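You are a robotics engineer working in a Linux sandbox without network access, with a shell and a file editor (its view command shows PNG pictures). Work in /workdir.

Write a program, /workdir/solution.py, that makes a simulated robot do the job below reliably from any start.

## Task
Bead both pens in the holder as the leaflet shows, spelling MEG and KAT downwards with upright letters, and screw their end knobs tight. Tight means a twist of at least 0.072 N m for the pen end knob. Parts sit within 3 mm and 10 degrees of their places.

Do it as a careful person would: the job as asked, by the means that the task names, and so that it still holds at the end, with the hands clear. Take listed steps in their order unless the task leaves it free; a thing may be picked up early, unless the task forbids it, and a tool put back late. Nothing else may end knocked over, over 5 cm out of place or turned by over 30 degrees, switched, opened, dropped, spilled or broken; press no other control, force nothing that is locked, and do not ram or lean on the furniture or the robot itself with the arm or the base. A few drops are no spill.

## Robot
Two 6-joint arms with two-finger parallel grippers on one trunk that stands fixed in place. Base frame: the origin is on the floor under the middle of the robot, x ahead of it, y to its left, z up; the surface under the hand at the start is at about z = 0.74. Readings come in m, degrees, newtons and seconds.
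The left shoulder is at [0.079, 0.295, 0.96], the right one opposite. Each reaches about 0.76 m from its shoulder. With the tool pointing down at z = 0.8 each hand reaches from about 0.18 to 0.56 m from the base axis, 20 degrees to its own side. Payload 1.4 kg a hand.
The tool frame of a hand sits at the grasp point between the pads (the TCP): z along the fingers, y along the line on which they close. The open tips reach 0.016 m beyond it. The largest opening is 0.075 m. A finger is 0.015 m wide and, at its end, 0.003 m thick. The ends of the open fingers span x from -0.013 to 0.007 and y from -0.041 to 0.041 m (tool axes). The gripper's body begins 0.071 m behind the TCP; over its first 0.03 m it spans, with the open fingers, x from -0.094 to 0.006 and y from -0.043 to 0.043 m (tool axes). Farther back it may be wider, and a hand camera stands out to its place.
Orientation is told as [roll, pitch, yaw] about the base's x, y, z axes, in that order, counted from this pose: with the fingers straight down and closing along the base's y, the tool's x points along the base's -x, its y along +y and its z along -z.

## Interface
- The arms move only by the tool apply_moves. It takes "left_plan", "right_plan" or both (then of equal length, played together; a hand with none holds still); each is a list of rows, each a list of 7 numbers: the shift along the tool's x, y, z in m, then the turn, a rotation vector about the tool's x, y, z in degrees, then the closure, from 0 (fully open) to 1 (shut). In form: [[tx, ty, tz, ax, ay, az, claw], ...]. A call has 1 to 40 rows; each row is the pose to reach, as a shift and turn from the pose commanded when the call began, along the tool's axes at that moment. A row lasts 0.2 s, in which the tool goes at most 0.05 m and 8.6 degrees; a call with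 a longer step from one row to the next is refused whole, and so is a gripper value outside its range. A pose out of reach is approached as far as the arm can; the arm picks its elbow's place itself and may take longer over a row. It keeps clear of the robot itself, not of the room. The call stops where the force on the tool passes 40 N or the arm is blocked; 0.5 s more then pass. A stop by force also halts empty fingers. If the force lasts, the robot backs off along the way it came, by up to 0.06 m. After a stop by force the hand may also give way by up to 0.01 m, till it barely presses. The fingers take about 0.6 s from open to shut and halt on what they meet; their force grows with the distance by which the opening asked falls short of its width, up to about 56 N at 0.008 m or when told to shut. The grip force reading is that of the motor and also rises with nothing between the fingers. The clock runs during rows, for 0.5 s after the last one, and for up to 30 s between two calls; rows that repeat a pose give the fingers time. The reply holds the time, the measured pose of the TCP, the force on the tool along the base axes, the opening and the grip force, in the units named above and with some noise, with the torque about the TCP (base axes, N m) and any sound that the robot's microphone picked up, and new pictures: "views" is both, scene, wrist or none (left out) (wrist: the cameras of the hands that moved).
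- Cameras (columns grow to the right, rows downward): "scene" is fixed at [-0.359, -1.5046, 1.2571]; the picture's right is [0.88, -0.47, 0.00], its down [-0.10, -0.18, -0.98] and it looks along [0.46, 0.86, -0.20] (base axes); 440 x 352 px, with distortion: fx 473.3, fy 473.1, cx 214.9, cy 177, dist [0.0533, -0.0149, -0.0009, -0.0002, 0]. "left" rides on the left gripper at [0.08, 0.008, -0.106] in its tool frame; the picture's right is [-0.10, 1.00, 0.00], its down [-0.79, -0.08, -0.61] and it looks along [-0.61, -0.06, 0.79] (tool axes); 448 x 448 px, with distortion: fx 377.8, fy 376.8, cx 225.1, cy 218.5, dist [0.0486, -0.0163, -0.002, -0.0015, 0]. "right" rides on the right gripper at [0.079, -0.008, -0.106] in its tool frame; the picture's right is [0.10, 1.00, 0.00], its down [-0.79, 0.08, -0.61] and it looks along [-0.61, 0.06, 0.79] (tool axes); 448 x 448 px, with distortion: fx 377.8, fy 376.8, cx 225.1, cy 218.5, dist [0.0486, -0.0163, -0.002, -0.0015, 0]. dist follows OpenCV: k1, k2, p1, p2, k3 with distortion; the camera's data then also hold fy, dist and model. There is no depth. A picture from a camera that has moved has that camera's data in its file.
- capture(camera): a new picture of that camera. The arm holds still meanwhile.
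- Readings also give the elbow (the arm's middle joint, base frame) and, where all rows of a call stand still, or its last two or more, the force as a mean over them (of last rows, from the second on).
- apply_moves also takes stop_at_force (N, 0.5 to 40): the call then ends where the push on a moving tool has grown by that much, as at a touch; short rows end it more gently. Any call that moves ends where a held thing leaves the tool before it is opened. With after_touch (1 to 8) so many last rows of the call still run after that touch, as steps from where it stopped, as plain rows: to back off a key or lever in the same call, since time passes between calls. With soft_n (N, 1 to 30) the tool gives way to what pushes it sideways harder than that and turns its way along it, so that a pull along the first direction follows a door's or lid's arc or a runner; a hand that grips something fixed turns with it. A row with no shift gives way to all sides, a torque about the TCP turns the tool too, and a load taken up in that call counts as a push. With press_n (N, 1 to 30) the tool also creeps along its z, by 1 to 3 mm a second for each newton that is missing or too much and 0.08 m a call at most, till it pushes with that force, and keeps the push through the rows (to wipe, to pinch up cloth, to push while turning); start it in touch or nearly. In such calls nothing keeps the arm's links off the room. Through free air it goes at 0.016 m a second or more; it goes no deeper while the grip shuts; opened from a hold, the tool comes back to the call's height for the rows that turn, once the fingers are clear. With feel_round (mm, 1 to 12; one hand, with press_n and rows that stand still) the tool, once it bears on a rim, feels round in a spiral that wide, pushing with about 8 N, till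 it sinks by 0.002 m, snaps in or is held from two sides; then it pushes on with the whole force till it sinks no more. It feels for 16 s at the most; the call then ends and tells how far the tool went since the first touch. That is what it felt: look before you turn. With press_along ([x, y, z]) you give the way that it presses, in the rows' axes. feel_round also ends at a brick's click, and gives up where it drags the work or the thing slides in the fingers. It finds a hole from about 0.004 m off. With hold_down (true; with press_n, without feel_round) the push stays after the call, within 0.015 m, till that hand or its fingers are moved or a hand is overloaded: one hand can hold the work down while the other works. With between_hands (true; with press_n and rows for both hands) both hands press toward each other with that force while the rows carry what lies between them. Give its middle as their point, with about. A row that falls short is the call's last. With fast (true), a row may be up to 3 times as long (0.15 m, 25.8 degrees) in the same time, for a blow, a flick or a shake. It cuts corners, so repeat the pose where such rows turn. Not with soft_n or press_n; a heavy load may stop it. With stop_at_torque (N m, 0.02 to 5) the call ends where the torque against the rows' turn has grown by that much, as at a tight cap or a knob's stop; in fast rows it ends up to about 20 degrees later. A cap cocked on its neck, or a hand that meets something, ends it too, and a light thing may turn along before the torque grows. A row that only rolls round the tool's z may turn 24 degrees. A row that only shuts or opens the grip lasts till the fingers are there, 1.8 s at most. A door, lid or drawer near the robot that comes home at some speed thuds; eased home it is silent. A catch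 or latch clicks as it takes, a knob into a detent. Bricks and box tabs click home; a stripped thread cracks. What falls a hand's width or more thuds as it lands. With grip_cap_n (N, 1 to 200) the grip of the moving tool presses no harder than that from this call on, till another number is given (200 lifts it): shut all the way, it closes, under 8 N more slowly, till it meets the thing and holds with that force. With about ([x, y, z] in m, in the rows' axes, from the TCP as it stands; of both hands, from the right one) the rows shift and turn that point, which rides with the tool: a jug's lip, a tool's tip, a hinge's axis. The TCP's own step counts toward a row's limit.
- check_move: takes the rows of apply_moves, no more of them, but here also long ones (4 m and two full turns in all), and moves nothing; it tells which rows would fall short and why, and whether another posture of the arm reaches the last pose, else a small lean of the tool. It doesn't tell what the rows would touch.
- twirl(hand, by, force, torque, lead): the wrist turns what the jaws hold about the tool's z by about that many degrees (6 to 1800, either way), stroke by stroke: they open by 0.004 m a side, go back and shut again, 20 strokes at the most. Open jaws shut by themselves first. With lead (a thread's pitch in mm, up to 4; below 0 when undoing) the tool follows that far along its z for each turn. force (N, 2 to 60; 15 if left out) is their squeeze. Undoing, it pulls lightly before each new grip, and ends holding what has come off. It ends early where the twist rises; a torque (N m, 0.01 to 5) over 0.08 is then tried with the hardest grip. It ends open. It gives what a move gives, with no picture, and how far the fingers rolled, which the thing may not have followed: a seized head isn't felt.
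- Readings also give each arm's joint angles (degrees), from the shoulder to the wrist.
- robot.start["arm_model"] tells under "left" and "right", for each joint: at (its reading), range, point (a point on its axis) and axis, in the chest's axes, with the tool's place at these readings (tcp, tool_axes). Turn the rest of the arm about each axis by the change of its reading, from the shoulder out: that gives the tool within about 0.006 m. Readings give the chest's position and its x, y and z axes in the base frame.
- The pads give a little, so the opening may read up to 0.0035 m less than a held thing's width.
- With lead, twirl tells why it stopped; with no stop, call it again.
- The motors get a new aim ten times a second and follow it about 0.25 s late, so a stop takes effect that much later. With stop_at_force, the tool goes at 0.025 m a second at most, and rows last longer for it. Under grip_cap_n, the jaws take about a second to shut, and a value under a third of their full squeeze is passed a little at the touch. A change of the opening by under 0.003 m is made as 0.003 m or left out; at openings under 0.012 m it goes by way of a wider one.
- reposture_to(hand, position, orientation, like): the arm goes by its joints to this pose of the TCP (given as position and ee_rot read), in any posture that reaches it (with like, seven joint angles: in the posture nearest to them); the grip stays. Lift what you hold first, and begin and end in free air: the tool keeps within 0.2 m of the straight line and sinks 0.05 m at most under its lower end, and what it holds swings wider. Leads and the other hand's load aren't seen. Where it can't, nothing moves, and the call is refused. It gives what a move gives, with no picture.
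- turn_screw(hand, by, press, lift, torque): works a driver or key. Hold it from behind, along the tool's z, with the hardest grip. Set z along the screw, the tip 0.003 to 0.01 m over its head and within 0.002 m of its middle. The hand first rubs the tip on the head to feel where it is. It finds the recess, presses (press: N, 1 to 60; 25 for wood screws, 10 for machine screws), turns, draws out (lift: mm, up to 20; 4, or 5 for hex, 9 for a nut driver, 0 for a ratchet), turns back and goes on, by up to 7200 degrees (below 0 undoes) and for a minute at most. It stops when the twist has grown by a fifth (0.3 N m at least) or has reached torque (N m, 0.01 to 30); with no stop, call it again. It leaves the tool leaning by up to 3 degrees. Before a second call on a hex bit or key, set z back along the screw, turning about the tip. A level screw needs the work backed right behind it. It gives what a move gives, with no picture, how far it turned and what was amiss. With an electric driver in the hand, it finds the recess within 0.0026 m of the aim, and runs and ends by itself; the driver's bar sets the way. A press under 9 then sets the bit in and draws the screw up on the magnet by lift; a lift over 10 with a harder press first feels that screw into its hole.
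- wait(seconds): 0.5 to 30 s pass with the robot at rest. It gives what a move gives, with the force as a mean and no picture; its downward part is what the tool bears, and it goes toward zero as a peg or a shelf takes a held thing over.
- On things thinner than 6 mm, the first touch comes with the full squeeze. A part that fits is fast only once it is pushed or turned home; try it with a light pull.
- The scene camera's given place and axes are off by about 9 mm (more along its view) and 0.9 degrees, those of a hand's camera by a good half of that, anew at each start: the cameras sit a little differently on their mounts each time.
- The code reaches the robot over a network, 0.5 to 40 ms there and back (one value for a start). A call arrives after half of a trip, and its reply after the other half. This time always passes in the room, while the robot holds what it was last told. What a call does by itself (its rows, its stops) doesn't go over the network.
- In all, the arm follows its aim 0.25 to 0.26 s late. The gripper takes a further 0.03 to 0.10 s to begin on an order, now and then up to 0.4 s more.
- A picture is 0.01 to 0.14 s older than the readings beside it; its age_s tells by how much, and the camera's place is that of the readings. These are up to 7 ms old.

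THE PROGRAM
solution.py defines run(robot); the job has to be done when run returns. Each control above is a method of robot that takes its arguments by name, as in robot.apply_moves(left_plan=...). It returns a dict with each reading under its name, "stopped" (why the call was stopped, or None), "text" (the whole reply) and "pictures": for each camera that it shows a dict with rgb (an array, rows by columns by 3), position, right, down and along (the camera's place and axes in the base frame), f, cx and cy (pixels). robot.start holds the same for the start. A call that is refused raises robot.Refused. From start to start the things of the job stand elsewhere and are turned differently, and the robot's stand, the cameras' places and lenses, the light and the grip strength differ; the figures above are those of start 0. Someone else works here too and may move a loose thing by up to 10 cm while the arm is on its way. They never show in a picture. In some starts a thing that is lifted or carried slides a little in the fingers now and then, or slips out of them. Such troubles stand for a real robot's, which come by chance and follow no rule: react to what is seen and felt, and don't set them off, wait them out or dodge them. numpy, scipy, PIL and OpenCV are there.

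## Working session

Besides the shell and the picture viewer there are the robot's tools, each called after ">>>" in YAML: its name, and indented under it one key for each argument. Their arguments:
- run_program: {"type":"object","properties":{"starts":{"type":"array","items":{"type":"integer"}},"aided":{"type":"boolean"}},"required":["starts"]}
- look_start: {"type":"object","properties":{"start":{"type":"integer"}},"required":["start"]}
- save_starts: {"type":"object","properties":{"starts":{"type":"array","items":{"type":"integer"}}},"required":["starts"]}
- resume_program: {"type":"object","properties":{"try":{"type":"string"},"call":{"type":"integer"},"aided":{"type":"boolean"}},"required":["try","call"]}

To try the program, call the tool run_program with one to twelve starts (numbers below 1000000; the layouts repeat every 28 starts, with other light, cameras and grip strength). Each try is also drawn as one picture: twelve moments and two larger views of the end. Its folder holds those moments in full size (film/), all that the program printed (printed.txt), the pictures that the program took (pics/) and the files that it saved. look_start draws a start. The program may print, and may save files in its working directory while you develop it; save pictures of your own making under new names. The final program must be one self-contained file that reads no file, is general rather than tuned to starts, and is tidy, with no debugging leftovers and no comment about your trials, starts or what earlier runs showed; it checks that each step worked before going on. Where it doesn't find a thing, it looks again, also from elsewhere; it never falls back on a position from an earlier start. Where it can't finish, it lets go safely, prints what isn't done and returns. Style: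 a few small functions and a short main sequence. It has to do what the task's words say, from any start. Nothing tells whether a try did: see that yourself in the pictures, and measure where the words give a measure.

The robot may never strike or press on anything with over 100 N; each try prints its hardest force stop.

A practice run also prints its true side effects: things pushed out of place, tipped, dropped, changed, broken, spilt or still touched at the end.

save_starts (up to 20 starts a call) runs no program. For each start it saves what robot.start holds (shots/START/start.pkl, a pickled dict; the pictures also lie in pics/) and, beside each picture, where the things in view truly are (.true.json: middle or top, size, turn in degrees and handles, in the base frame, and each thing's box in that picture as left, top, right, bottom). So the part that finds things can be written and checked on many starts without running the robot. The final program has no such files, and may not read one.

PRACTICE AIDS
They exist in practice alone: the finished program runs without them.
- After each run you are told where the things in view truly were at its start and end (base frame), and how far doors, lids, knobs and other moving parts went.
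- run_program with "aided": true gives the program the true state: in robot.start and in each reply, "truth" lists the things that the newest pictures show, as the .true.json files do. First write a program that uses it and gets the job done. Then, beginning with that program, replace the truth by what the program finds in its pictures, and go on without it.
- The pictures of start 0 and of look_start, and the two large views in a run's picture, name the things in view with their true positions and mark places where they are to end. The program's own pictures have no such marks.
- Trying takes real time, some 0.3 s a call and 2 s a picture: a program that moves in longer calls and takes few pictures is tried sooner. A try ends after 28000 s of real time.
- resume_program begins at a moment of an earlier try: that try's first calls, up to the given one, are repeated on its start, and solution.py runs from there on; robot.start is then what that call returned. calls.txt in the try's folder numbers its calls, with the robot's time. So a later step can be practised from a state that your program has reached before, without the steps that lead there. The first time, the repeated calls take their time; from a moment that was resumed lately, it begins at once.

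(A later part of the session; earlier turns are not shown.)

>>> run_program:
  starts: [0,3,4,7,9,10,11,19,22,24,25,26]
  aided: true

```text
start 0: the program ran to its end; ended at 56 s after 43 calls; force stops 0; side effects: none; picture: runs/010_start0/film.png
truly, at the start (base frame, m): pink pen middle [0.516, 0.257, 0.823], turned -96.0 degrees; white round bead middle [0.706, 0.102, 0.747], turned 161.0 degrees; yellow letter bead middle [0.45, -0.105, 0.747], turned 19.0 degrees; red letter bead middle [0.378, 0.082, 0.747], turned -138.0 degrees; white round bead middle [0.385, -0.187, 0.747], turned 59.0 degrees; teal pen middle [0.448, 0.268, 0.823], turned -96.0 degrees; black round bead middle [0.447, 0.077, 0.747], turned 81.0 degrees; purple letter bead middle [0.387, -0.061, 0.747], turned -94.0 degrees; orange letter bead middle [0.407, -0.224, 0.747], turned 67.0 degrees; black round bead middle [0.497, 0.141, 0.747], turned -140.0 degrees; pen end knob middle [0.503, -0.162, 0.756], turned 90.0 degrees; pen rack middle [0.481, 0.261, 0.76], turned -96.0 degrees; brown leather cuff middle [0.58, -0.362, 0.759], turned 0.0 degrees; beige leather cuff middle [0.58, -0.32, 0.759], turned 0.0 degrees; cuff rest middle [0.58, -0.32, 0.748], turned -90.0 degrees; black leather cuff middle [0.58, -0.278, 0.759], turned 0.0 degrees
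truly, at the end (base frame, m): pink pen middle [0.516, 0.257, 0.823], turned -96.0 degrees; white round bead middle [0.706, 0.102, 0.747], turned 161.0 degrees; green letter bead middle [0.696, -0.199, 0.747], turned -121.0 degrees; yellow letter bead middle [0.45, -0.105, 0.747], turned 19.0 degrees; red letter bead middle [0.378, 0.082, 0.747], turned -138.0 degrees; white round bead middle [0.385, -0.187, 0.747], turned 59.0 degrees; teal pen middle [0.448, 0.268, 0.823], turned -96.0 degrees; black round bead middle [0.447, 0.077, 0.747], turned 81.0 degrees; blue letter bead middle [0.7, -0.094, 0.747], turned 81.0 degrees; purple letter bead middle [0.387, -0.061, 0.747], turned -94.0 degrees; orange letter bead middle [0.407, -0.224, 0.747], turned 67.0 degrees; black round bead middle [0.497, 0.141, 0.747], turned -140.0 degrees; pen end knob middle [0.503, -0.048, 0.756], turned 90.0 degrees; pen end knob middle [0.503, -0.162, 0.756], turned 90.0 degrees; pen rack middle [0.481, 0.261, 0.76], turned -96.0 degrees
real 94 s; pictures 23

start 3: the program ran to its end; ended at 58 s after 43 calls; force stops 0; side effects: none; picture: runs/010_start3/film.png
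truly, at the start (base frame, m): pink pen middle [0.469, 0.301, 0.823], turned -77.0 degrees; white round bead middle [0.358, 0.104, 0.747], turned 21.0 degrees; green letter bead middle [0.307, -0.13, 0.747], turned -103.0 degrees; yellow letter bead middle [0.465, -0.213, 0.747], turned 76.0 degrees; red letter bead middle [0.44, 0.133, 0.747], turned -22.0 degrees; white round bead middle [0.68, -0.181, 0.747], turned 58.0 degrees; teal pen middle [0.401, 0.288, 0.823], turned -77.0 degrees; black round bead middle [0.574, 0.043, 0.747], turned -38.0 degrees; blue letter bead middle [0.569, -0.217, 0.747], turned 80.0 degrees; purple letter bead middle [0.547, -0.067, 0.755], turned -171.0 degrees; orange letter bead middle [0.746, -0.157, 0.747], turned -29.0 degrees; black round bead middle [0.449, 0.097, 0.747], turned -64.0 degrees; pen end knob middle [0.431, 0.033, 0.748], turned 180.0 degrees; pen end knob middle [0.502, -0.222, 0.748], turned 60.0 degrees; pen rack middle [0.435, 0.293, 0.76], turned -77.0 degrees; brown leather cuff middle [0.53, -0.362, 0.759], turned 0.0 degrees
truly, at the end (base frame, m): pink pen middle [0.469, 0.301, 0.823], turned -77.0 degrees; white round bead middle [0.358, 0.104, 0.747], turned 21.0 degrees; green letter bead middle [0.307, -0.13, 0.747], turned -103.0 degrees; yellow letter bead middle [0.465, -0.213, 0.747], turned 76.0 degrees; red letter bead middle [0.44, 0.133, 0.747], turned -22.0 degrees; white round bead middle [0.68, -0.181, 0.747], turned 58.0 degrees; teal pen middle [0.401, 0.288, 0.823], turned -77.0 degrees; black round bead middle [0.574, 0.043, 0.747], turned -38.0 degrees; blue letter bead middle [0.569, -0.217, 0.747], turned 80.0 degrees; purple letter bead middle [0.547, -0.067, 0.755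], turned -171.0 degrees; orange letter bead middle [0.746, -0.157, 0.747], turned -29.0 degrees; black round bead middle [0.449, 0.097, 0.747], turned -64.0 degrees; pen end knob middle [0.431, 0.033, 0.748], turned 180.0 degrees; pen end knob middle [0.502, -0.222, 0.748], turned 60.0 degrees; pen rack middle [0.435, 0.293, 0.76], turned -77.0 degrees; black leather cuff middle [0.53, -0.278, 0.759], turned 0.0 degrees
real 93 s; pictures 23

start 4: the program ran to its end; ended at 57 s after 43 calls; force stops 0; side effects: none; picture: runs/010_start4/film.png
truly, at the start (base frame, m): pink pen middle [0.487, 0.189, 0.823], turned -118.0 degrees; white round bead middle [0.563, 0.163, 0.747], turned -47.0 degrees; green letter bead middle [0.584, -0.262, 0.747], turned -109.0 degrees; yellow letter bead middle [0.465, -0.25, 0.755], turned -6.0 degrees; red letter bead middle [0.689, -0.008, 0.747], turned 20.0 degrees; white round bead middle [0.317, -0.274, 0.747], turned 109.0 degrees; teal pen middle [0.427, 0.225, 0.823], turned -118.0 degrees; black round bead middle [0.627, 0.01, 0.747], turned -83.0 degrees; blue letter bead middle [0.368, -0.231, 0.747], turned -16.0 degrees; purple letter bead middle [0.563, 0.026, 0.747], turned -143.0 degrees; orange letter bead middle [0.443, -0.329, 0.747], turned -20.0 degrees; black round bead middle [0.491, 0.123, 0.747], turned -176.0 degrees; pen end knob middle [0.429, -0.134, 0.756], turned 94.0 degrees; pen end knob middle [0.437, -0.248, 0.756], turned 94.0 degrees; pen rack middle [0.456, 0.206, 0.76], turned -118.0 degrees; teal round bead middle [0.47, -0.169, 0.755], turned 94.0 degrees
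truly, at the end (base frame, m): pink pen middle [0.487, 0.189, 0.823], turned -118.0 degrees; white round bead middle [0.563, 0.163, 0.747], turned -47.0 degrees; green letter bead middle [0.584, -0.262, 0.747], turned -109.0 degrees; yellow letter bead middle [0.465, -0.25, 0.755], turned -6.0 degrees; red letter bead middle [0.689, -0.008, 0.747], turned 20.0 degrees; white round bead middle [0.317, -0.274, 0.747], turned 109.0 degrees; teal pen middle [0.427, 0.225, 0.823], turned -118.0 degrees; black round bead middle [0.627, 0.01, 0.747], turned -83.0 degrees; blue letter bead middle [0.368, -0.231, 0.747], turned -16.0 degrees; orange letter bead middle [0.443, -0.329, 0.747], turned -20.0 degrees; black round bead middle [0.491, 0.123, 0.747], turned -176.0 degrees; pen end knob middle [0.429, -0.134, 0.756], turned 94.0 degrees; pen end knob middle [0.437, -0.248, 0.756], turned 94.0 degrees; pen rack middle [0.456, 0.206, 0.76], turned -118.0 degrees; teal round bead middle [0.47, -0.169, 0.755], turned 94.0 degrees; bead peg board middle [0.49, -0.187, 0.746], turned -86.0 degrees
real 87 s; pictures 23

start 7: the program ran to its end; ended at 56 s after 43 calls; force stops 0; side effects: none; picture: runs/010_start7/film.png
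truly, at the start (base frame, m): pink pen middle [0.648, 0.222, 0.823], turned -86.0 degrees; white round bead middle [0.428, 0.109, 0.747], turned -93.0 degrees; green letter bead middle [0.331, -0.155, 0.747], turned 115.0 degrees; yellow letter bead middle [0.655, -0.151, 0.747], turned -106.0 degrees; red letter bead middle [0.525, 0.279, 0.747], turned 130.0 degrees; white round bead middle [0.594, -0.182, 0.747], turned -109.0 degrees; teal pen middle [0.578, 0.22, 0.823], turned -86.0 degrees; black round bead middle [0.588, 0.082, 0.747], turned -114.0 degrees; blue letter bead middle [0.44, -0.149, 0.747], turned -123.0 degrees; purple letter bead middle [0.348, 0.14, 0.747], turned -129.0 degrees; orange letter bead middle [0.52, -0.053, 0.755], turned -45.0 degrees; black round bead middle [0.556, 0.329, 0.747], turned -103.0 degrees; pen end knob middle [0.463, 0.024, 0.756], turned 91.0 degrees; pen end knob middle [0.465, -0.09, 0.756], turned 91.0 degrees; brown leather cuff middle [0.53, -0.312, 0.759], turned 0.0 degrees; beige leather cuff middle [0.53, -0.27, 0.759], turned 0.0 degrees
truly, at the end (base frame, m): pink pen middle [0.648, 0.222, 0.823], turned -86.0 degrees; white round bead middle [0.428, 0.109, 0.747], turned -93.0 degrees; green letter bead middle [0.331, -0.155, 0.747], turned 115.0 degrees; yellow letter bead middle [0.655, -0.151, 0.747], turned -106.0 degrees; red letter bead middle [0.525, 0.279, 0.747], turned 130.0 degrees; white round bead middle [0.594, -0.182, 0.747], turned -109.0 degrees; teal pen middle [0.578, 0.22, 0.823], turned -86.0 degrees; black round bead middle [0.588, 0.082, 0.747], turned -114.0 degrees; blue letter bead middle [0.44, -0.149, 0.747], turned -123.0 degrees; purple letter bead middle [0.348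, 0.14, 0.747], turned -129.0 degrees; orange letter bead middle [0.52, -0.053, 0.755], turned -45.0 degrees; black round bead middle [0.556, 0.329, 0.747], turned -103.0 degrees; pen end knob middle [0.463, 0.024, 0.756], turned 91.0 degrees; pen end knob middle [0.465, -0.09, 0.756], turned 91.0 degrees; brown leather cuff middle [0.53, -0.312, 0.759], turned 0.0 degrees; beige leather cuff middle [0.53, -0.27, 0.759], turned 0.0 degrees
real 93 s; pictures 23

start 9: the program ran to its end; ended at 57 s after 43 calls; force stops 0; side effects: none; picture: runs/010_start9/film.png
truly, at the start (base frame, m): pink pen middle [0.269, 0.578, 0.823], turned -24.0 degrees; white round bead middle [0.372, 0.18, 0.747], turned 119.0 degrees; green letter bead middle [0.498, 0.071, 0.747], turned 116.0 degrees; yellow letter bead middle [0.605, 0.173, 0.747], turned -159.0 degrees; red letter bead middle [0.599, 0.288, 0.747], turned 150.0 degrees; white round bead middle [0.64, 0.267, 0.747], turned -142.0 degrees; teal pen middle [0.239, 0.516, 0.823], turned -24.0 degrees; black round bead middle [0.508, 0.251, 0.755], turned 37.0 degrees; blue letter bead middle [0.324, 0.199, 0.747], turned 9.0 degrees; purple letter bead middle [0.551, 0.397, 0.747], turned -135.0 degrees; orange letter bead middle [0.448, 0.126, 0.747], turned -27.0 degrees; black round bead middle [0.446, 0.346, 0.747], turned -62.0 degrees; pen end knob middle [0.425, 0.216, 0.756], turned 135.0 degrees; pen end knob middle [0.482, 0.139, 0.756], turned -104.0 degrees; pen rack middle [0.255, 0.546, 0.76], turned -24.0 degrees; teal round bead middle [0.479, 0.216, 0.755], turned 135.0 degrees
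truly, at the end (base frame, m): pink pen middle [0.269, 0.578, 0.823], turned -24.0 degrees; white round bead middle [0.372, 0.18, 0.747], turned 119.0 degrees; green letter bead middle [0.498, 0.071, 0.747], turned 116.0 degrees; yellow letter bead middle [0.605, 0.173, 0.747], turned -159.0 degrees; red letter bead middle [0.599, 0.288, 0.747], turned 150.0 degrees; white round bead middle [0.64, 0.267, 0.747], turned -142.0 degrees; teal pen middle [0.239, 0.516, 0.823], turned -24.0 degrees; black round bead middle [0.508, 0.251, 0.755], turned 37.0 degrees; blue letter bead middle [0.324, 0.199, 0.747], turned 9.0 degrees; purple letter bead middle [0.551, 0.397, 0.747], turned -135.0 degrees; orange letter bead middle [0.448, 0.126, 0.747], turned -27.0 degrees; black round bead middle [0.446, 0.346, 0.747], turned -62.0 degrees; pen end knob middle [0.425, 0.216, 0.756], turned 135.0 degrees; pen end knob middle [0.482, 0.139, 0.756], turned -104.0 degrees; pen rack middle [0.255, 0.546, 0.76], turned -24.0 degrees; teal round bead middle [0.479, 0.216, 0.755], turned 135.0 degrees
real 86 s; pictures 23

start 10: the program ran to its end; ended at 58 s after 43 calls; force stops 0; side effects: none; picture: runs/010_start10/film.png
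truly, at the start (base frame, m): pink pen middle [0.472, 0.21, 0.823], turned -80.0 degrees; white round bead middle [0.483, 0.037, 0.747], turned 99.0 degrees; green letter bead middle [0.378, -0.115, 0.747], turned -81.0 degrees; yellow letter bead middle [0.452, -0.224, 0.747], turned 176.0 degrees; red letter bead middle [0.651, 0.117, 0.747], turned 61.0 degrees; white round bead middle [0.715, -0.117, 0.747], turned -143.0 degrees; teal pen middle [0.404, 0.201, 0.823], turned -80.0 degrees; black round bead middle [0.581, 0.282, 0.747], turned 6.0 degrees; blue letter bead middle [0.394, -0.037, 0.747], turned 173.0 degrees; purple letter bead middle [0.375, 0.11, 0.747], turned 121.0 degrees; orange letter bead middle [0.778, -0.179, 0.747], turned 65.0 degrees; black round bead middle [0.386, 0.001, 0.747], turned -12.0 degrees; pen end knob middle [0.645, -0.004, 0.748], turned 44.0 degrees; pen end knob middle [0.581, -0.137, 0.756], turned 170.0 degrees; pen rack middle [0.438, 0.204, 0.76], turned -80.0 degrees; brown leather cuff middle [0.58, -0.362, 0.759], turned 0.0 degrees
truly, at the end (base frame, m): pink pen middle [0.472, 0.21, 0.823], turned -80.0 degrees; white round bead middle [0.483, 0.037, 0.747], turned 99.0 degrees; green letter bead middle [0.378, -0.115, 0.747], turned -81.0 degrees; yellow letter bead middle [0.452, -0.224, 0.747], turned 176.0 degrees; red letter bead middle [0.651, 0.117, 0.747], turned 61.0 degrees; white round bead middle [0.715, -0.117, 0.747], turned -143.0 degrees; teal pen middle [0.404, 0.201, 0.823], turned -80.0 degrees; black round bead middle [0.581, 0.282, 0.747], turned 6.0 degrees; blue letter bead middle [0.394, -0.037, 0.747], turned 173.0 degrees; purple letter bead middle [0.375, 0.11, 0.747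], turned 121.0 degrees; orange letter bead middle [0.778, -0.179, 0.747], turned 65.0 degrees; black round bead middle [0.386, 0.001, 0.747], turned -12.0 degrees; pen end knob middle [0.645, -0.004, 0.748], turned 44.0 degrees; pen end knob middle [0.581, -0.137, 0.756], turned 170.0 degrees; pen rack middle [0.438, 0.204, 0.76], turned -80.0 degrees
real 84 s; pictures 23

start 11: the program ran to its end; ended at 56 s after 43 calls; force stops 0; side effects: none; picture: runs/010_start11/film.png
truly, at the start (base frame, m): pink pen middle [0.567, 0.341, 0.823], turned -97.0 degrees; white round bead middle [0.404, 0.156, 0.747], turned 26.0 degrees; green letter bead middle [0.412, -0.068, 0.747], turned -99.0 degrees; yellow letter bead middle [0.499, -0.164, 0.747], turned 107.0 degrees; red letter bead middle [0.468, 0.086, 0.747], turned 4.0 degrees; white round bead middle [0.758, -0.045, 0.747], turned 16.0 degrees; teal pen middle [0.499, 0.352, 0.823], turned -97.0 degrees; black round bead middle [0.676, 0.027, 0.747], turned -32.0 degrees; blue letter bead middle [0.443, -0.03, 0.747], turned 58.0 degrees; purple letter bead middle [0.665, 0.24, 0.747], turned 87.0 degrees; orange letter bead middle [0.614, -0.161, 0.747], turned -63.0 degrees; black round bead middle [0.63, -0.004, 0.755], turned 99.0 degrees; pen end knob middle [0.492, 0.045, 0.748], turned 13.0 degrees; pen end knob middle [0.503, -0.112, 0.756], turned 90.0 degrees; brown leather cuff middle [0.58, -0.312, 0.759], turned 0.0 degrees; pen rack middle [0.532, 0.345, 0.76], turned -97.0 degrees
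truly, at the end (base frame, m): pink pen middle [0.567, 0.341, 0.823], turned -97.0 degrees; white round bead middle [0.404, 0.156, 0.747], turned 26.0 degrees; green letter bead middle [0.412, -0.068, 0.747], turned -99.0 degrees; yellow letter bead middle [0.499, -0.164, 0.747], turned 107.0 degrees; red letter bead middle [0.468, 0.086, 0.747], turned 4.0 degrees; white round bead middle [0.758, -0.045, 0.747], turned 16.0 degrees; teal pen middle [0.499, 0.352, 0.823], turned -97.0 degrees; black round bead middle [0.676, 0.027, 0.747], turned -32.0 degrees; blue letter bead middle [0.443, -0.03, 0.747], turned 58.0 degrees; purple letter bead middle [0.665, 0.24, 0.747], turned 87.0 degrees; orange letter bead middle [0.614, -0.161, 0.747], turned -63.0 degrees; black round bead middle [0.63, -0.004, 0.755], turned 99.0 degrees; pen end knob middle [0.492, 0.045, 0.748], turned 13.0 degrees; pen end knob middle [0.503, -0.112, 0.756], turned 90.0 degrees; pen rack middle [0.532, 0.345, 0.76], turned -97.0 degrees
real 91 s; pictures 23

start 19: the program ran to its end; ended at 56 s after 43 calls; force stops 0; side effects: none; picture: runs/010_start19/film.png
truly, at the start (base frame, m): pink pen middle [0.511, 0.218, 0.823], turned -62.0 degrees; white round bead middle [0.398, 0.071, 0.747], turned -87.0 degrees; green letter bead middle [0.351, -0.141, 0.747], turned 143.0 degrees; yellow letter bead middle [0.522, -0.297, 0.747], turned 11.0 degrees; red letter bead middle [0.402, -0.247, 0.747], turned 56.0 degrees; white round bead middle [0.395, -0.316, 0.747], turned -107.0 degrees; teal pen middle [0.449, 0.188, 0.823], turned -62.0 degrees; black round bead middle [0.623, 0.051, 0.747], turned 150.0 degrees; blue letter bead middle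 [0.644, -0.204, 0.747], turned -58.0 degrees; purple letter bead middle [0.389, -0.023, 0.747], turned 10.0 degrees; orange letter bead middle [0.632, -0.293, 0.747], turned 139.0 degrees; black round bead middle [0.555, -0.081, 0.747], turned -179.0 degrees; pen end knob middle [0.453, -0.148, 0.756], turned 90.0 degrees; pen end knob middle [0.453, -0.262, 0.756], turned 90.0 degrees; pen rack middle [0.48, 0.202, 0.76], turned -62.0 degrees; brown leather cuff middle [0.53, -0.462, 0.759], turned 0.0 degrees
truly, at the end (base frame, m): pink pen middle [0.511, 0.218, 0.823], turned -62.0 degrees; white round bead middle [0.398, 0.071, 0.747], turned -87.0 degrees; green letter bead middle [0.351, -0.141, 0.747], turned 143.0 degrees; yellow letter bead middle [0.522, -0.297, 0.747], turned 11.0 degrees; red letter bead middle [0.402, -0.247, 0.747], turned 56.0 degrees; white round bead middle [0.395, -0.316, 0.747], turned -107.0 degrees; teal pen middle [0.449, 0.188, 0.823], turned -62.0 degrees; black round bead middle [0.623, 0.051, 0.747], turned 150.0 degrees; blue letter bead middle [0.644, -0.204, 0.747], turned -58.0 degrees; purple letter bead middle [0.389, -0.023, 0.747], turned 10.0 degrees; orange letter bead middle [0.632, -0.293, 0.747], turned 139.0 degrees; black round bead middle [0.555, -0.081, 0.747], turned -179.0 degrees; pen end knob middle [0.453, -0.148, 0.756], turned 90.0 degrees; pen end knob middle [0.453, -0.262, 0.756], turned 90.0 degrees; pen rack middle [0.48, 0.202, 0.76], turned -62.0 degrees; teal round bead middle [0.491, -0.186, 0.755], turned 90.0 degrees
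real 95 s; pictures 23

start 22: the program ran to its end; ended at 57 s after 43 calls; force stops 0; side effects: none; picture: runs/010_start22/film.png
truly, at the start (base frame, m): pink pen middle [0.476, 0.201, 0.823], turned -122.0 degrees; white round bead middle [0.606, -0.022, 0.747], turned 51.0 degrees; green letter bead middle [0.644, -0.198, 0.747], turned -84.0 degrees; yellow letter bead middle [0.465, -0.171, 0.755], turned 53.0 degrees; red letter bead middle [0.573, 0.019, 0.747], turned 89.0 degrees; white round bead middle [0.365, -0.179, 0.747], turned 34.0 degrees; teal pen middle [0.419, 0.239, 0.823], turned -122.0 degrees; black round bead middle [0.446, -0.022, 0.747], turned -144.0 degrees; blue letter bead middle [0.492, -0.212, 0.755], turned 20.0 degrees; purple letter bead middle [0.589, 0.192, 0.747], turned -96.0 degrees; orange letter bead middle [0.559, -0.23, 0.755], turned 14.0 degrees; black round bead middle [0.395, -0.071, 0.747], turned 161.0 degrees; pen end knob middle [0.477, -0.081, 0.756], turned -124.0 degrees; pen end knob middle [0.453, -0.212, 0.756], turned 90.0 degrees; pen rack middle [0.446, 0.219, 0.76], turned -122.0 degrees; brown leather cuff middle [0.53, -0.412, 0.759], turned 0.0 degrees
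truly, at the end (base frame, m): pink pen middle [0.476, 0.201, 0.823], turned -122.0 degrees; white round bead middle [0.606, -0.022, 0.747], turned 51.0 degrees; green letter bead middle [0.644, -0.198, 0.747], turned -84.0 degrees; yellow letter bead middle [0.465, -0.171, 0.755], turned 53.0 degrees; red letter bead middle [0.573, 0.019, 0.747], turned 89.0 degrees; white round bead middle [0.365, -0.179, 0.747], turned 34.0 degrees; teal pen middle [0.419, 0.239, 0.823], turned -122.0 degrees; black round bead middle [0.446, -0.022, 0.747], turned -144.0 degrees; blue letter bead middle [0.492, -0.212, 0.755], turned 20.0 degrees; purple letter bead middle [0.589, 0.192, 0.747], turned -96.0 degrees; orange letter bead middle [0.559, -0.23, 0.755], turned 14.0 degrees; black round bead middle [0.395, -0.071, 0.747], turned 161.0 degrees; pen end knob middle [0.477, -0.081, 0.756], turned -124.0 degrees; pen end knob middle [0.453, -0.212, 0.756], turned 90.0 degrees; pen rack middle [0.446, 0.219, 0.76], turned -122.0 degrees; black leather cuff middle [0.53, -0.328, 0.759], turned 0.0 degrees
real 84 s; pictures 23

start 24: the program ran to its end; ended at 57 s after 43 calls; force stops 0; side effects: none; picture: runs/010_start24/film.png
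truly, at the start (base frame, m): pink pen middle [0.566, 0.233, 0.823], turned -104.0 degrees; white round bead middle [0.65, 0.054, 0.747], turned 168.0 degrees; green letter bead middle [0.383, -0.148, 0.747], turned 127.0 degrees; red letter bead middle [0.578, 0.106, 0.747], turned -63.0 degrees; white round bead middle [0.353, -0.289, 0.747], turned -150.0 degrees; teal pen middle [0.5, 0.253, 0.823], turned -104.0 degrees; black round bead middle [0.443, -0.055, 0.747], turned -31.0 degrees; blue letter bead middle [0.618, -0.236, 0.747], turned 164.0 degrees; purple letter bead middle [0.414, 0.052, 0.747], turned -158.0 degrees; orange letter bead middle [0.743, -0.158, 0.747], turned -100.0 degrees; black round bead middle [0.48, 0.169, 0.747], turned -174.0 degrees; pen end knob middle [0.349, -0.001, 0.748], turned 118.0 degrees; pen end knob middle [0.453, -0.212, 0.756], turned 90.0 degrees; brown leather cuff middle [0.53, -0.412, 0.759], turned 0.0 degrees; beige leather cuff middle [0.53, -0.37, 0.759], turned 0.0 degrees; black leather cuff middle [0.53, -0.328, 0.759], turned 0.0 degrees
truly, at the end (base frame, m): pink pen middle [0.566, 0.233, 0.823], turned -104.0 degrees; white round bead middle [0.65, 0.054, 0.747], turned 168.0 degrees; green letter bead middle [0.383, -0.148, 0.747], turned 127.0 degrees; yellow letter bead middle [0.276, -0.082, 0.747], turned 65.0 degrees; red letter bead middle [0.578, 0.106, 0.747], turned -63.0 degrees; white round bead middle [0.353, -0.289, 0.747], turned -150.0 degrees; teal pen middle [0.5, 0.253, 0.823], turned -104.0 degrees; black round bead middle [0.443, -0.055, 0.747], turned -31.0 degrees; blue letter bead middle [0.618, -0.236, 0.747], turned 164.0 degrees; purple letter bead middle [0.414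, 0.052, 0.747], turned -158.0 degrees; orange letter bead middle [0.743, -0.158, 0.747], turned -100.0 degrees; black round bead middle [0.48, 0.169, 0.747], turned -174.0 degrees; pen end knob middle [0.349, -0.001, 0.748], turned 118.0 degrees; pen end knob middle [0.453, -0.212, 0.756], turned 90.0 degrees; black leather cuff middle [0.53, -0.328, 0.759], turned 0.0 degrees
real 91 s; pictures 23

start 25: the program ran to its end; ended at 56 s after 43 calls; force stops 0; side effects: none; picture: runs/010_start25/film.png
truly, at the start (base frame, m): pink pen middle [0.588, 0.379, 0.823], turned -60.0 degrees; white round bead middle [0.621, 0.064, 0.747], turned 88.0 degrees; green letter bead middle [0.713, -0.106, 0.747], turned -113.0 degrees; yellow letter bead middle [0.355, -0.035, 0.747], turned 36.0 degrees; red letter bead middle [0.463, 0.187, 0.747], turned 123.0 degrees; white round bead middle [0.485, -0.069, 0.756], turned 37.0 degrees; teal pen middle [0.527, 0.347, 0.823], turned -60.0 degrees; black round bead middle [0.409, 0.101, 0.747], turned 93.0 degrees; blue letter bead middle [0.387, -0.139, 0.747], turned -98.0 degrees; purple letter bead middle [0.485, 0.268, 0.747], turned -128.0 degrees; orange letter bead middle [0.653, -0.025, 0.747], turned -111.0 degrees; black round bead middle [0.472, 0.137, 0.747], turned -103.0 degrees; pen end knob middle [0.49, 0.013, 0.756], turned 87.0 degrees; pen end knob middle [0.484, -0.101, 0.756], turned 87.0 degrees; brown leather cuff middle [0.58, -0.312, 0.759], turned 0.0 degrees; pen rack middle [0.558, 0.362, 0.76], turned -60.0 degrees
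truly, at the end (base frame, m): pink pen middle [0.588, 0.379, 0.823], turned -60.0 degrees; white round bead middle [0.621, 0.064, 0.747], turned 88.0 degrees; green letter bead middle [0.713, -0.106, 0.747], turned -113.0 degrees; yellow letter bead middle [0.355, -0.035, 0.747], turned 36.0 degrees; red letter bead middle [0.463, 0.187, 0.747], turned 123.0 degrees; white round bead middle [0.485, -0.069, 0.756], turned 37.0 degrees; teal pen middle [0.527, 0.347, 0.823], turned -60.0 degrees; black round bead middle [0.409, 0.101, 0.747], turned 93.0 degrees; blue letter bead middle [0.387, -0.139, 0.747], turned -98.0 degrees; purple letter bead middle [0.485, 0.268, 0.747], turned -128.0 degrees; orange letter bead middle [0.653, -0.025, 0.747], turned -111.0 degrees; black round bead middle [0.472, 0.137, 0.747], turned -103.0 degrees; pen end knob middle [0.49, 0.013, 0.756], turned 87.0 degrees; pen end knob middle [0.484, -0.101, 0.756], turned 87.0 degrees
real 91 s; pictures 23

start 26: the program ran to its end; ended at 58 s after 43 calls; force stops 0; side effects: none; picture: runs/010_start26/film.png
truly, at the start (base frame, m): pink pen middle [0.475, 0.236, 0.823], turned -76.0 degrees; white round bead middle [0.395, 0.097, 0.747], turned 168.0 degrees; green letter bead middle [0.574, -0.228, 0.747], turned 120.0 degrees; yellow letter bead middle [0.625, -0.211, 0.747], turned 150.0 degrees; red letter bead middle [0.588, 0.105, 0.747], turned -96.0 degrees; white round bead middle [0.4, -0.089, 0.747], turned -29.0 degrees; teal pen middle [0.408, 0.222, 0.823], turned -76.0 degrees; black round bead middle [0.594, 0.217, 0.747], turned 76.0 degrees; blue letter bead middle [0.459, -0.218, 0.747], turned 147.0 degrees; purple letter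 bead middle [0.566, 0.169, 0.747], turned 124.0 degrees; orange letter bead middle [0.504, -0.187, 0.747], turned 167.0 degrees; black round bead middle [0.607, 0.063, 0.747], turned -86.0 degrees; pen end knob middle [0.473, -0.043, 0.756], turned 94.0 degrees; pen end knob middle [0.48, -0.157, 0.756], turned 94.0 degrees; pen rack middle [0.442, 0.228, 0.76], turned -76.0 degrees; brown leather cuff middle [0.53, -0.362, 0.759], turned 0.0 degrees
truly, at the end (base frame, m): pink pen middle [0.475, 0.236, 0.823], turned -76.0 degrees; white round bead middle [0.395, 0.097, 0.747], turned 168.0 degrees; green letter bead middle [0.574, -0.228, 0.747], turned 120.0 degrees; yellow letter bead middle [0.625, -0.211, 0.747], turned 150.0 degrees; red letter bead middle [0.588, 0.105, 0.747], turned -96.0 degrees; white round bead middle [0.4, -0.089, 0.747], turned -29.0 degrees; teal pen middle [0.408, 0.222, 0.823], turned -76.0 degrees; black round bead middle [0.594, 0.217, 0.747], turned 76.0 degrees; blue letter bead middle [0.459, -0.218, 0.747], turned 147.0 degrees; purple letter bead middle [0.566, 0.169, 0.747], turned 124.0 degrees; orange letter bead middle [0.504, -0.187, 0.747], turned 167.0 degrees; black round bead middle [0.607, 0.063, 0.747], turned -86.0 degrees; pen end knob middle [0.473, -0.043, 0.756], turned 94.0 degrees; pen end knob middle [0.48, -0.157, 0.756], turned 94.0 degrees; pen rack middle [0.442, 0.228, 0.76], turned -76.0 degrees; black leather cuff middle [0.53, -0.278, 0.759], turned 0.0 degrees
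real 94 s; pictures 23
```

```bash
cd /workdir; ls runs
```

```text
002_start1
004_start2
005_start2
006_start2
006_start30
007_start2
008_start1
009_start1
010_start0
010_start10
010_start11
010_start19
010_start22
010_start24
010_start25
010_start26
010_start3
010_start4
010_start7
010_start9
```

```bash
cd /workdir && ls -la . parts tools runs | head -120
```

```text
.:
total 56
drwxr-xr-x 10 agent agent  4096 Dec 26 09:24 .
drwxr-xr-x 22 root  root   4096 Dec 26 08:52 ..
drwxr-xr-x  2 agent agent  4096 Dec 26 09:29 __pycache__
drwxr-xr-x  2 agent agent  4096 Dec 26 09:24 parts
drwxr-xr-x  2 agent agent  4096 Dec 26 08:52 pics
drwxr-xr-x 22 agent agent  4096 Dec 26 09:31 runs
drwxr-xr-x 30 agent agent  4096 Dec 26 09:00 shots
-rw-r--r--  1 agent agent 11041 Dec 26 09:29 solution.py
drwxr-xr-x  3 agent agent  4096 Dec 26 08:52 start0
drwxr-xr-x  2 agent agent  4096 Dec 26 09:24 tmp
drwxr-xr-x  2 agent agent  4096 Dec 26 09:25 tools

parts:
total 32
drwxr-xr-x  2 agent agent 4096 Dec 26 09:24 .
drwxr-xr-x 10 agent agent 4096 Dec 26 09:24 ..
-rw-r--r--  1 agent agent  467 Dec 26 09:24 00_head.py
-rw-r--r--  1 agent agent 1164 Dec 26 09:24 10_geom.py
-rw-r--r--  1 agent agent 1666 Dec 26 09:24 20_kin.py
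-rw-r--r--  1 agent agent 3736 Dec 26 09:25 25_arm.py
-rw-r--r--  1 agent agent 1917 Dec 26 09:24 30_shot.py
-rw-r--r--  1 agent agent   25 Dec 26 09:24 90_main.py

runs:
total 88
drwxr-xr-x 22 agent agent 4096 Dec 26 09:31 .
drwxr-xr-x 10 agent agent 4096 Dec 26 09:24 ..
drwxr-xr-x  3 agent agent 4096 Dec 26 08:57 002_start1
drwxr-xr-x  4 agent agent 4096 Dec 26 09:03 004_start2
drwxr-xr-x  4 agent agent 4096 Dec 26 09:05 005_start2
drwxr-xr-x  4 agent agent 4096 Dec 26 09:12 006_start2
drwxr-xr-x  4 agent agent 4096 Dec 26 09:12 006_start30
drwxr-xr-x  4 agent agent 4096 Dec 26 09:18 007_start2
drwxr-xr-x  4 agent agent 4096 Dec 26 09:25 008_start1
drwxr-xr-x  4 agent agent 4096 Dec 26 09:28 009_start1
drwxr-xr-x  4 agent agent 4096 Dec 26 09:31 010_start0
drwxr-xr-x  4 agent agent 4096 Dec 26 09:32 010_start10
drwxr-xr-x  4 agent agent 4096 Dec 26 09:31 010_start11
drwxr-xr-x  4 agent agent 4096 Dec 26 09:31 010_start19
drwxr-xr-x  4 agent agent 4096 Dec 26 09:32 010_start22
drwxr-xr-x  4 agent agent 4096 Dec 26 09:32 010_start24
drwxr-xr-x  4 agent agent 4096 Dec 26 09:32 010_start25
drwxr-xr-x  4 agent agent 4096 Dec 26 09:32 010_start26
drwxr-xr-x  4 agent agent 4096 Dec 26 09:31 010_start3
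drwxr-xr-x  4 agent agent 4096 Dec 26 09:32 010_start4
drwxr-xr-x  4 agent agent 4096 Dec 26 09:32 010_start7
drwxr-xr-x  4 agent agent 4096 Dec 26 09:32 010_start9

tools:
total 76
drwxr-xr-x  2 agent agent 4096 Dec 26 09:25 .
drwxr-xr-x 10 agent agent 4096 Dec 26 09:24 ..
-rw-r--r--  1 agent agent 3385 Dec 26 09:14 ba.py
-rw-r--r--  1 agent agent 1257 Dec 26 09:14 ba2.py
-rw-r--r--  1 agent agent 1525 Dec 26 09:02 base.py
-rwxr-xr-x  1 agent agent  153 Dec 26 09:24 build.sh
-rw-r--r--  1 agent agent 1449 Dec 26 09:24 dev.py
-rw-r--r--  1 agent agent 1343 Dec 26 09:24 e_grip.py
-rw-r--r--  1 agent agent  617 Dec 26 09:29 e_survey.py
-rw-r--r--  1 agent agent 1537 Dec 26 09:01 kin.py
-rw-r--r--  1 agent agent  811 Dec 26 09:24 lib.py
-rw-r--r--  1 agent agent  600 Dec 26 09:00 mont.py
-rw-r--r--  1 agent agent  818 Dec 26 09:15 plot.py
-rw-r--r--  1 agent agent 2794 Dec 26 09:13 sfm.py
-rw-r--r--  1 agent agent  596 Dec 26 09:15 t1.py
-rw-r--r--  1 agent agent  496 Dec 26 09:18 t2.py
-rw-r--r--  1 agent agent  882 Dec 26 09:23 t3.py
-rw-r--r--  1 agent agent  834 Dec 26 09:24 t4.py
-rw-r--r--  1 agent agent  433 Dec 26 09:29 t5.py
```

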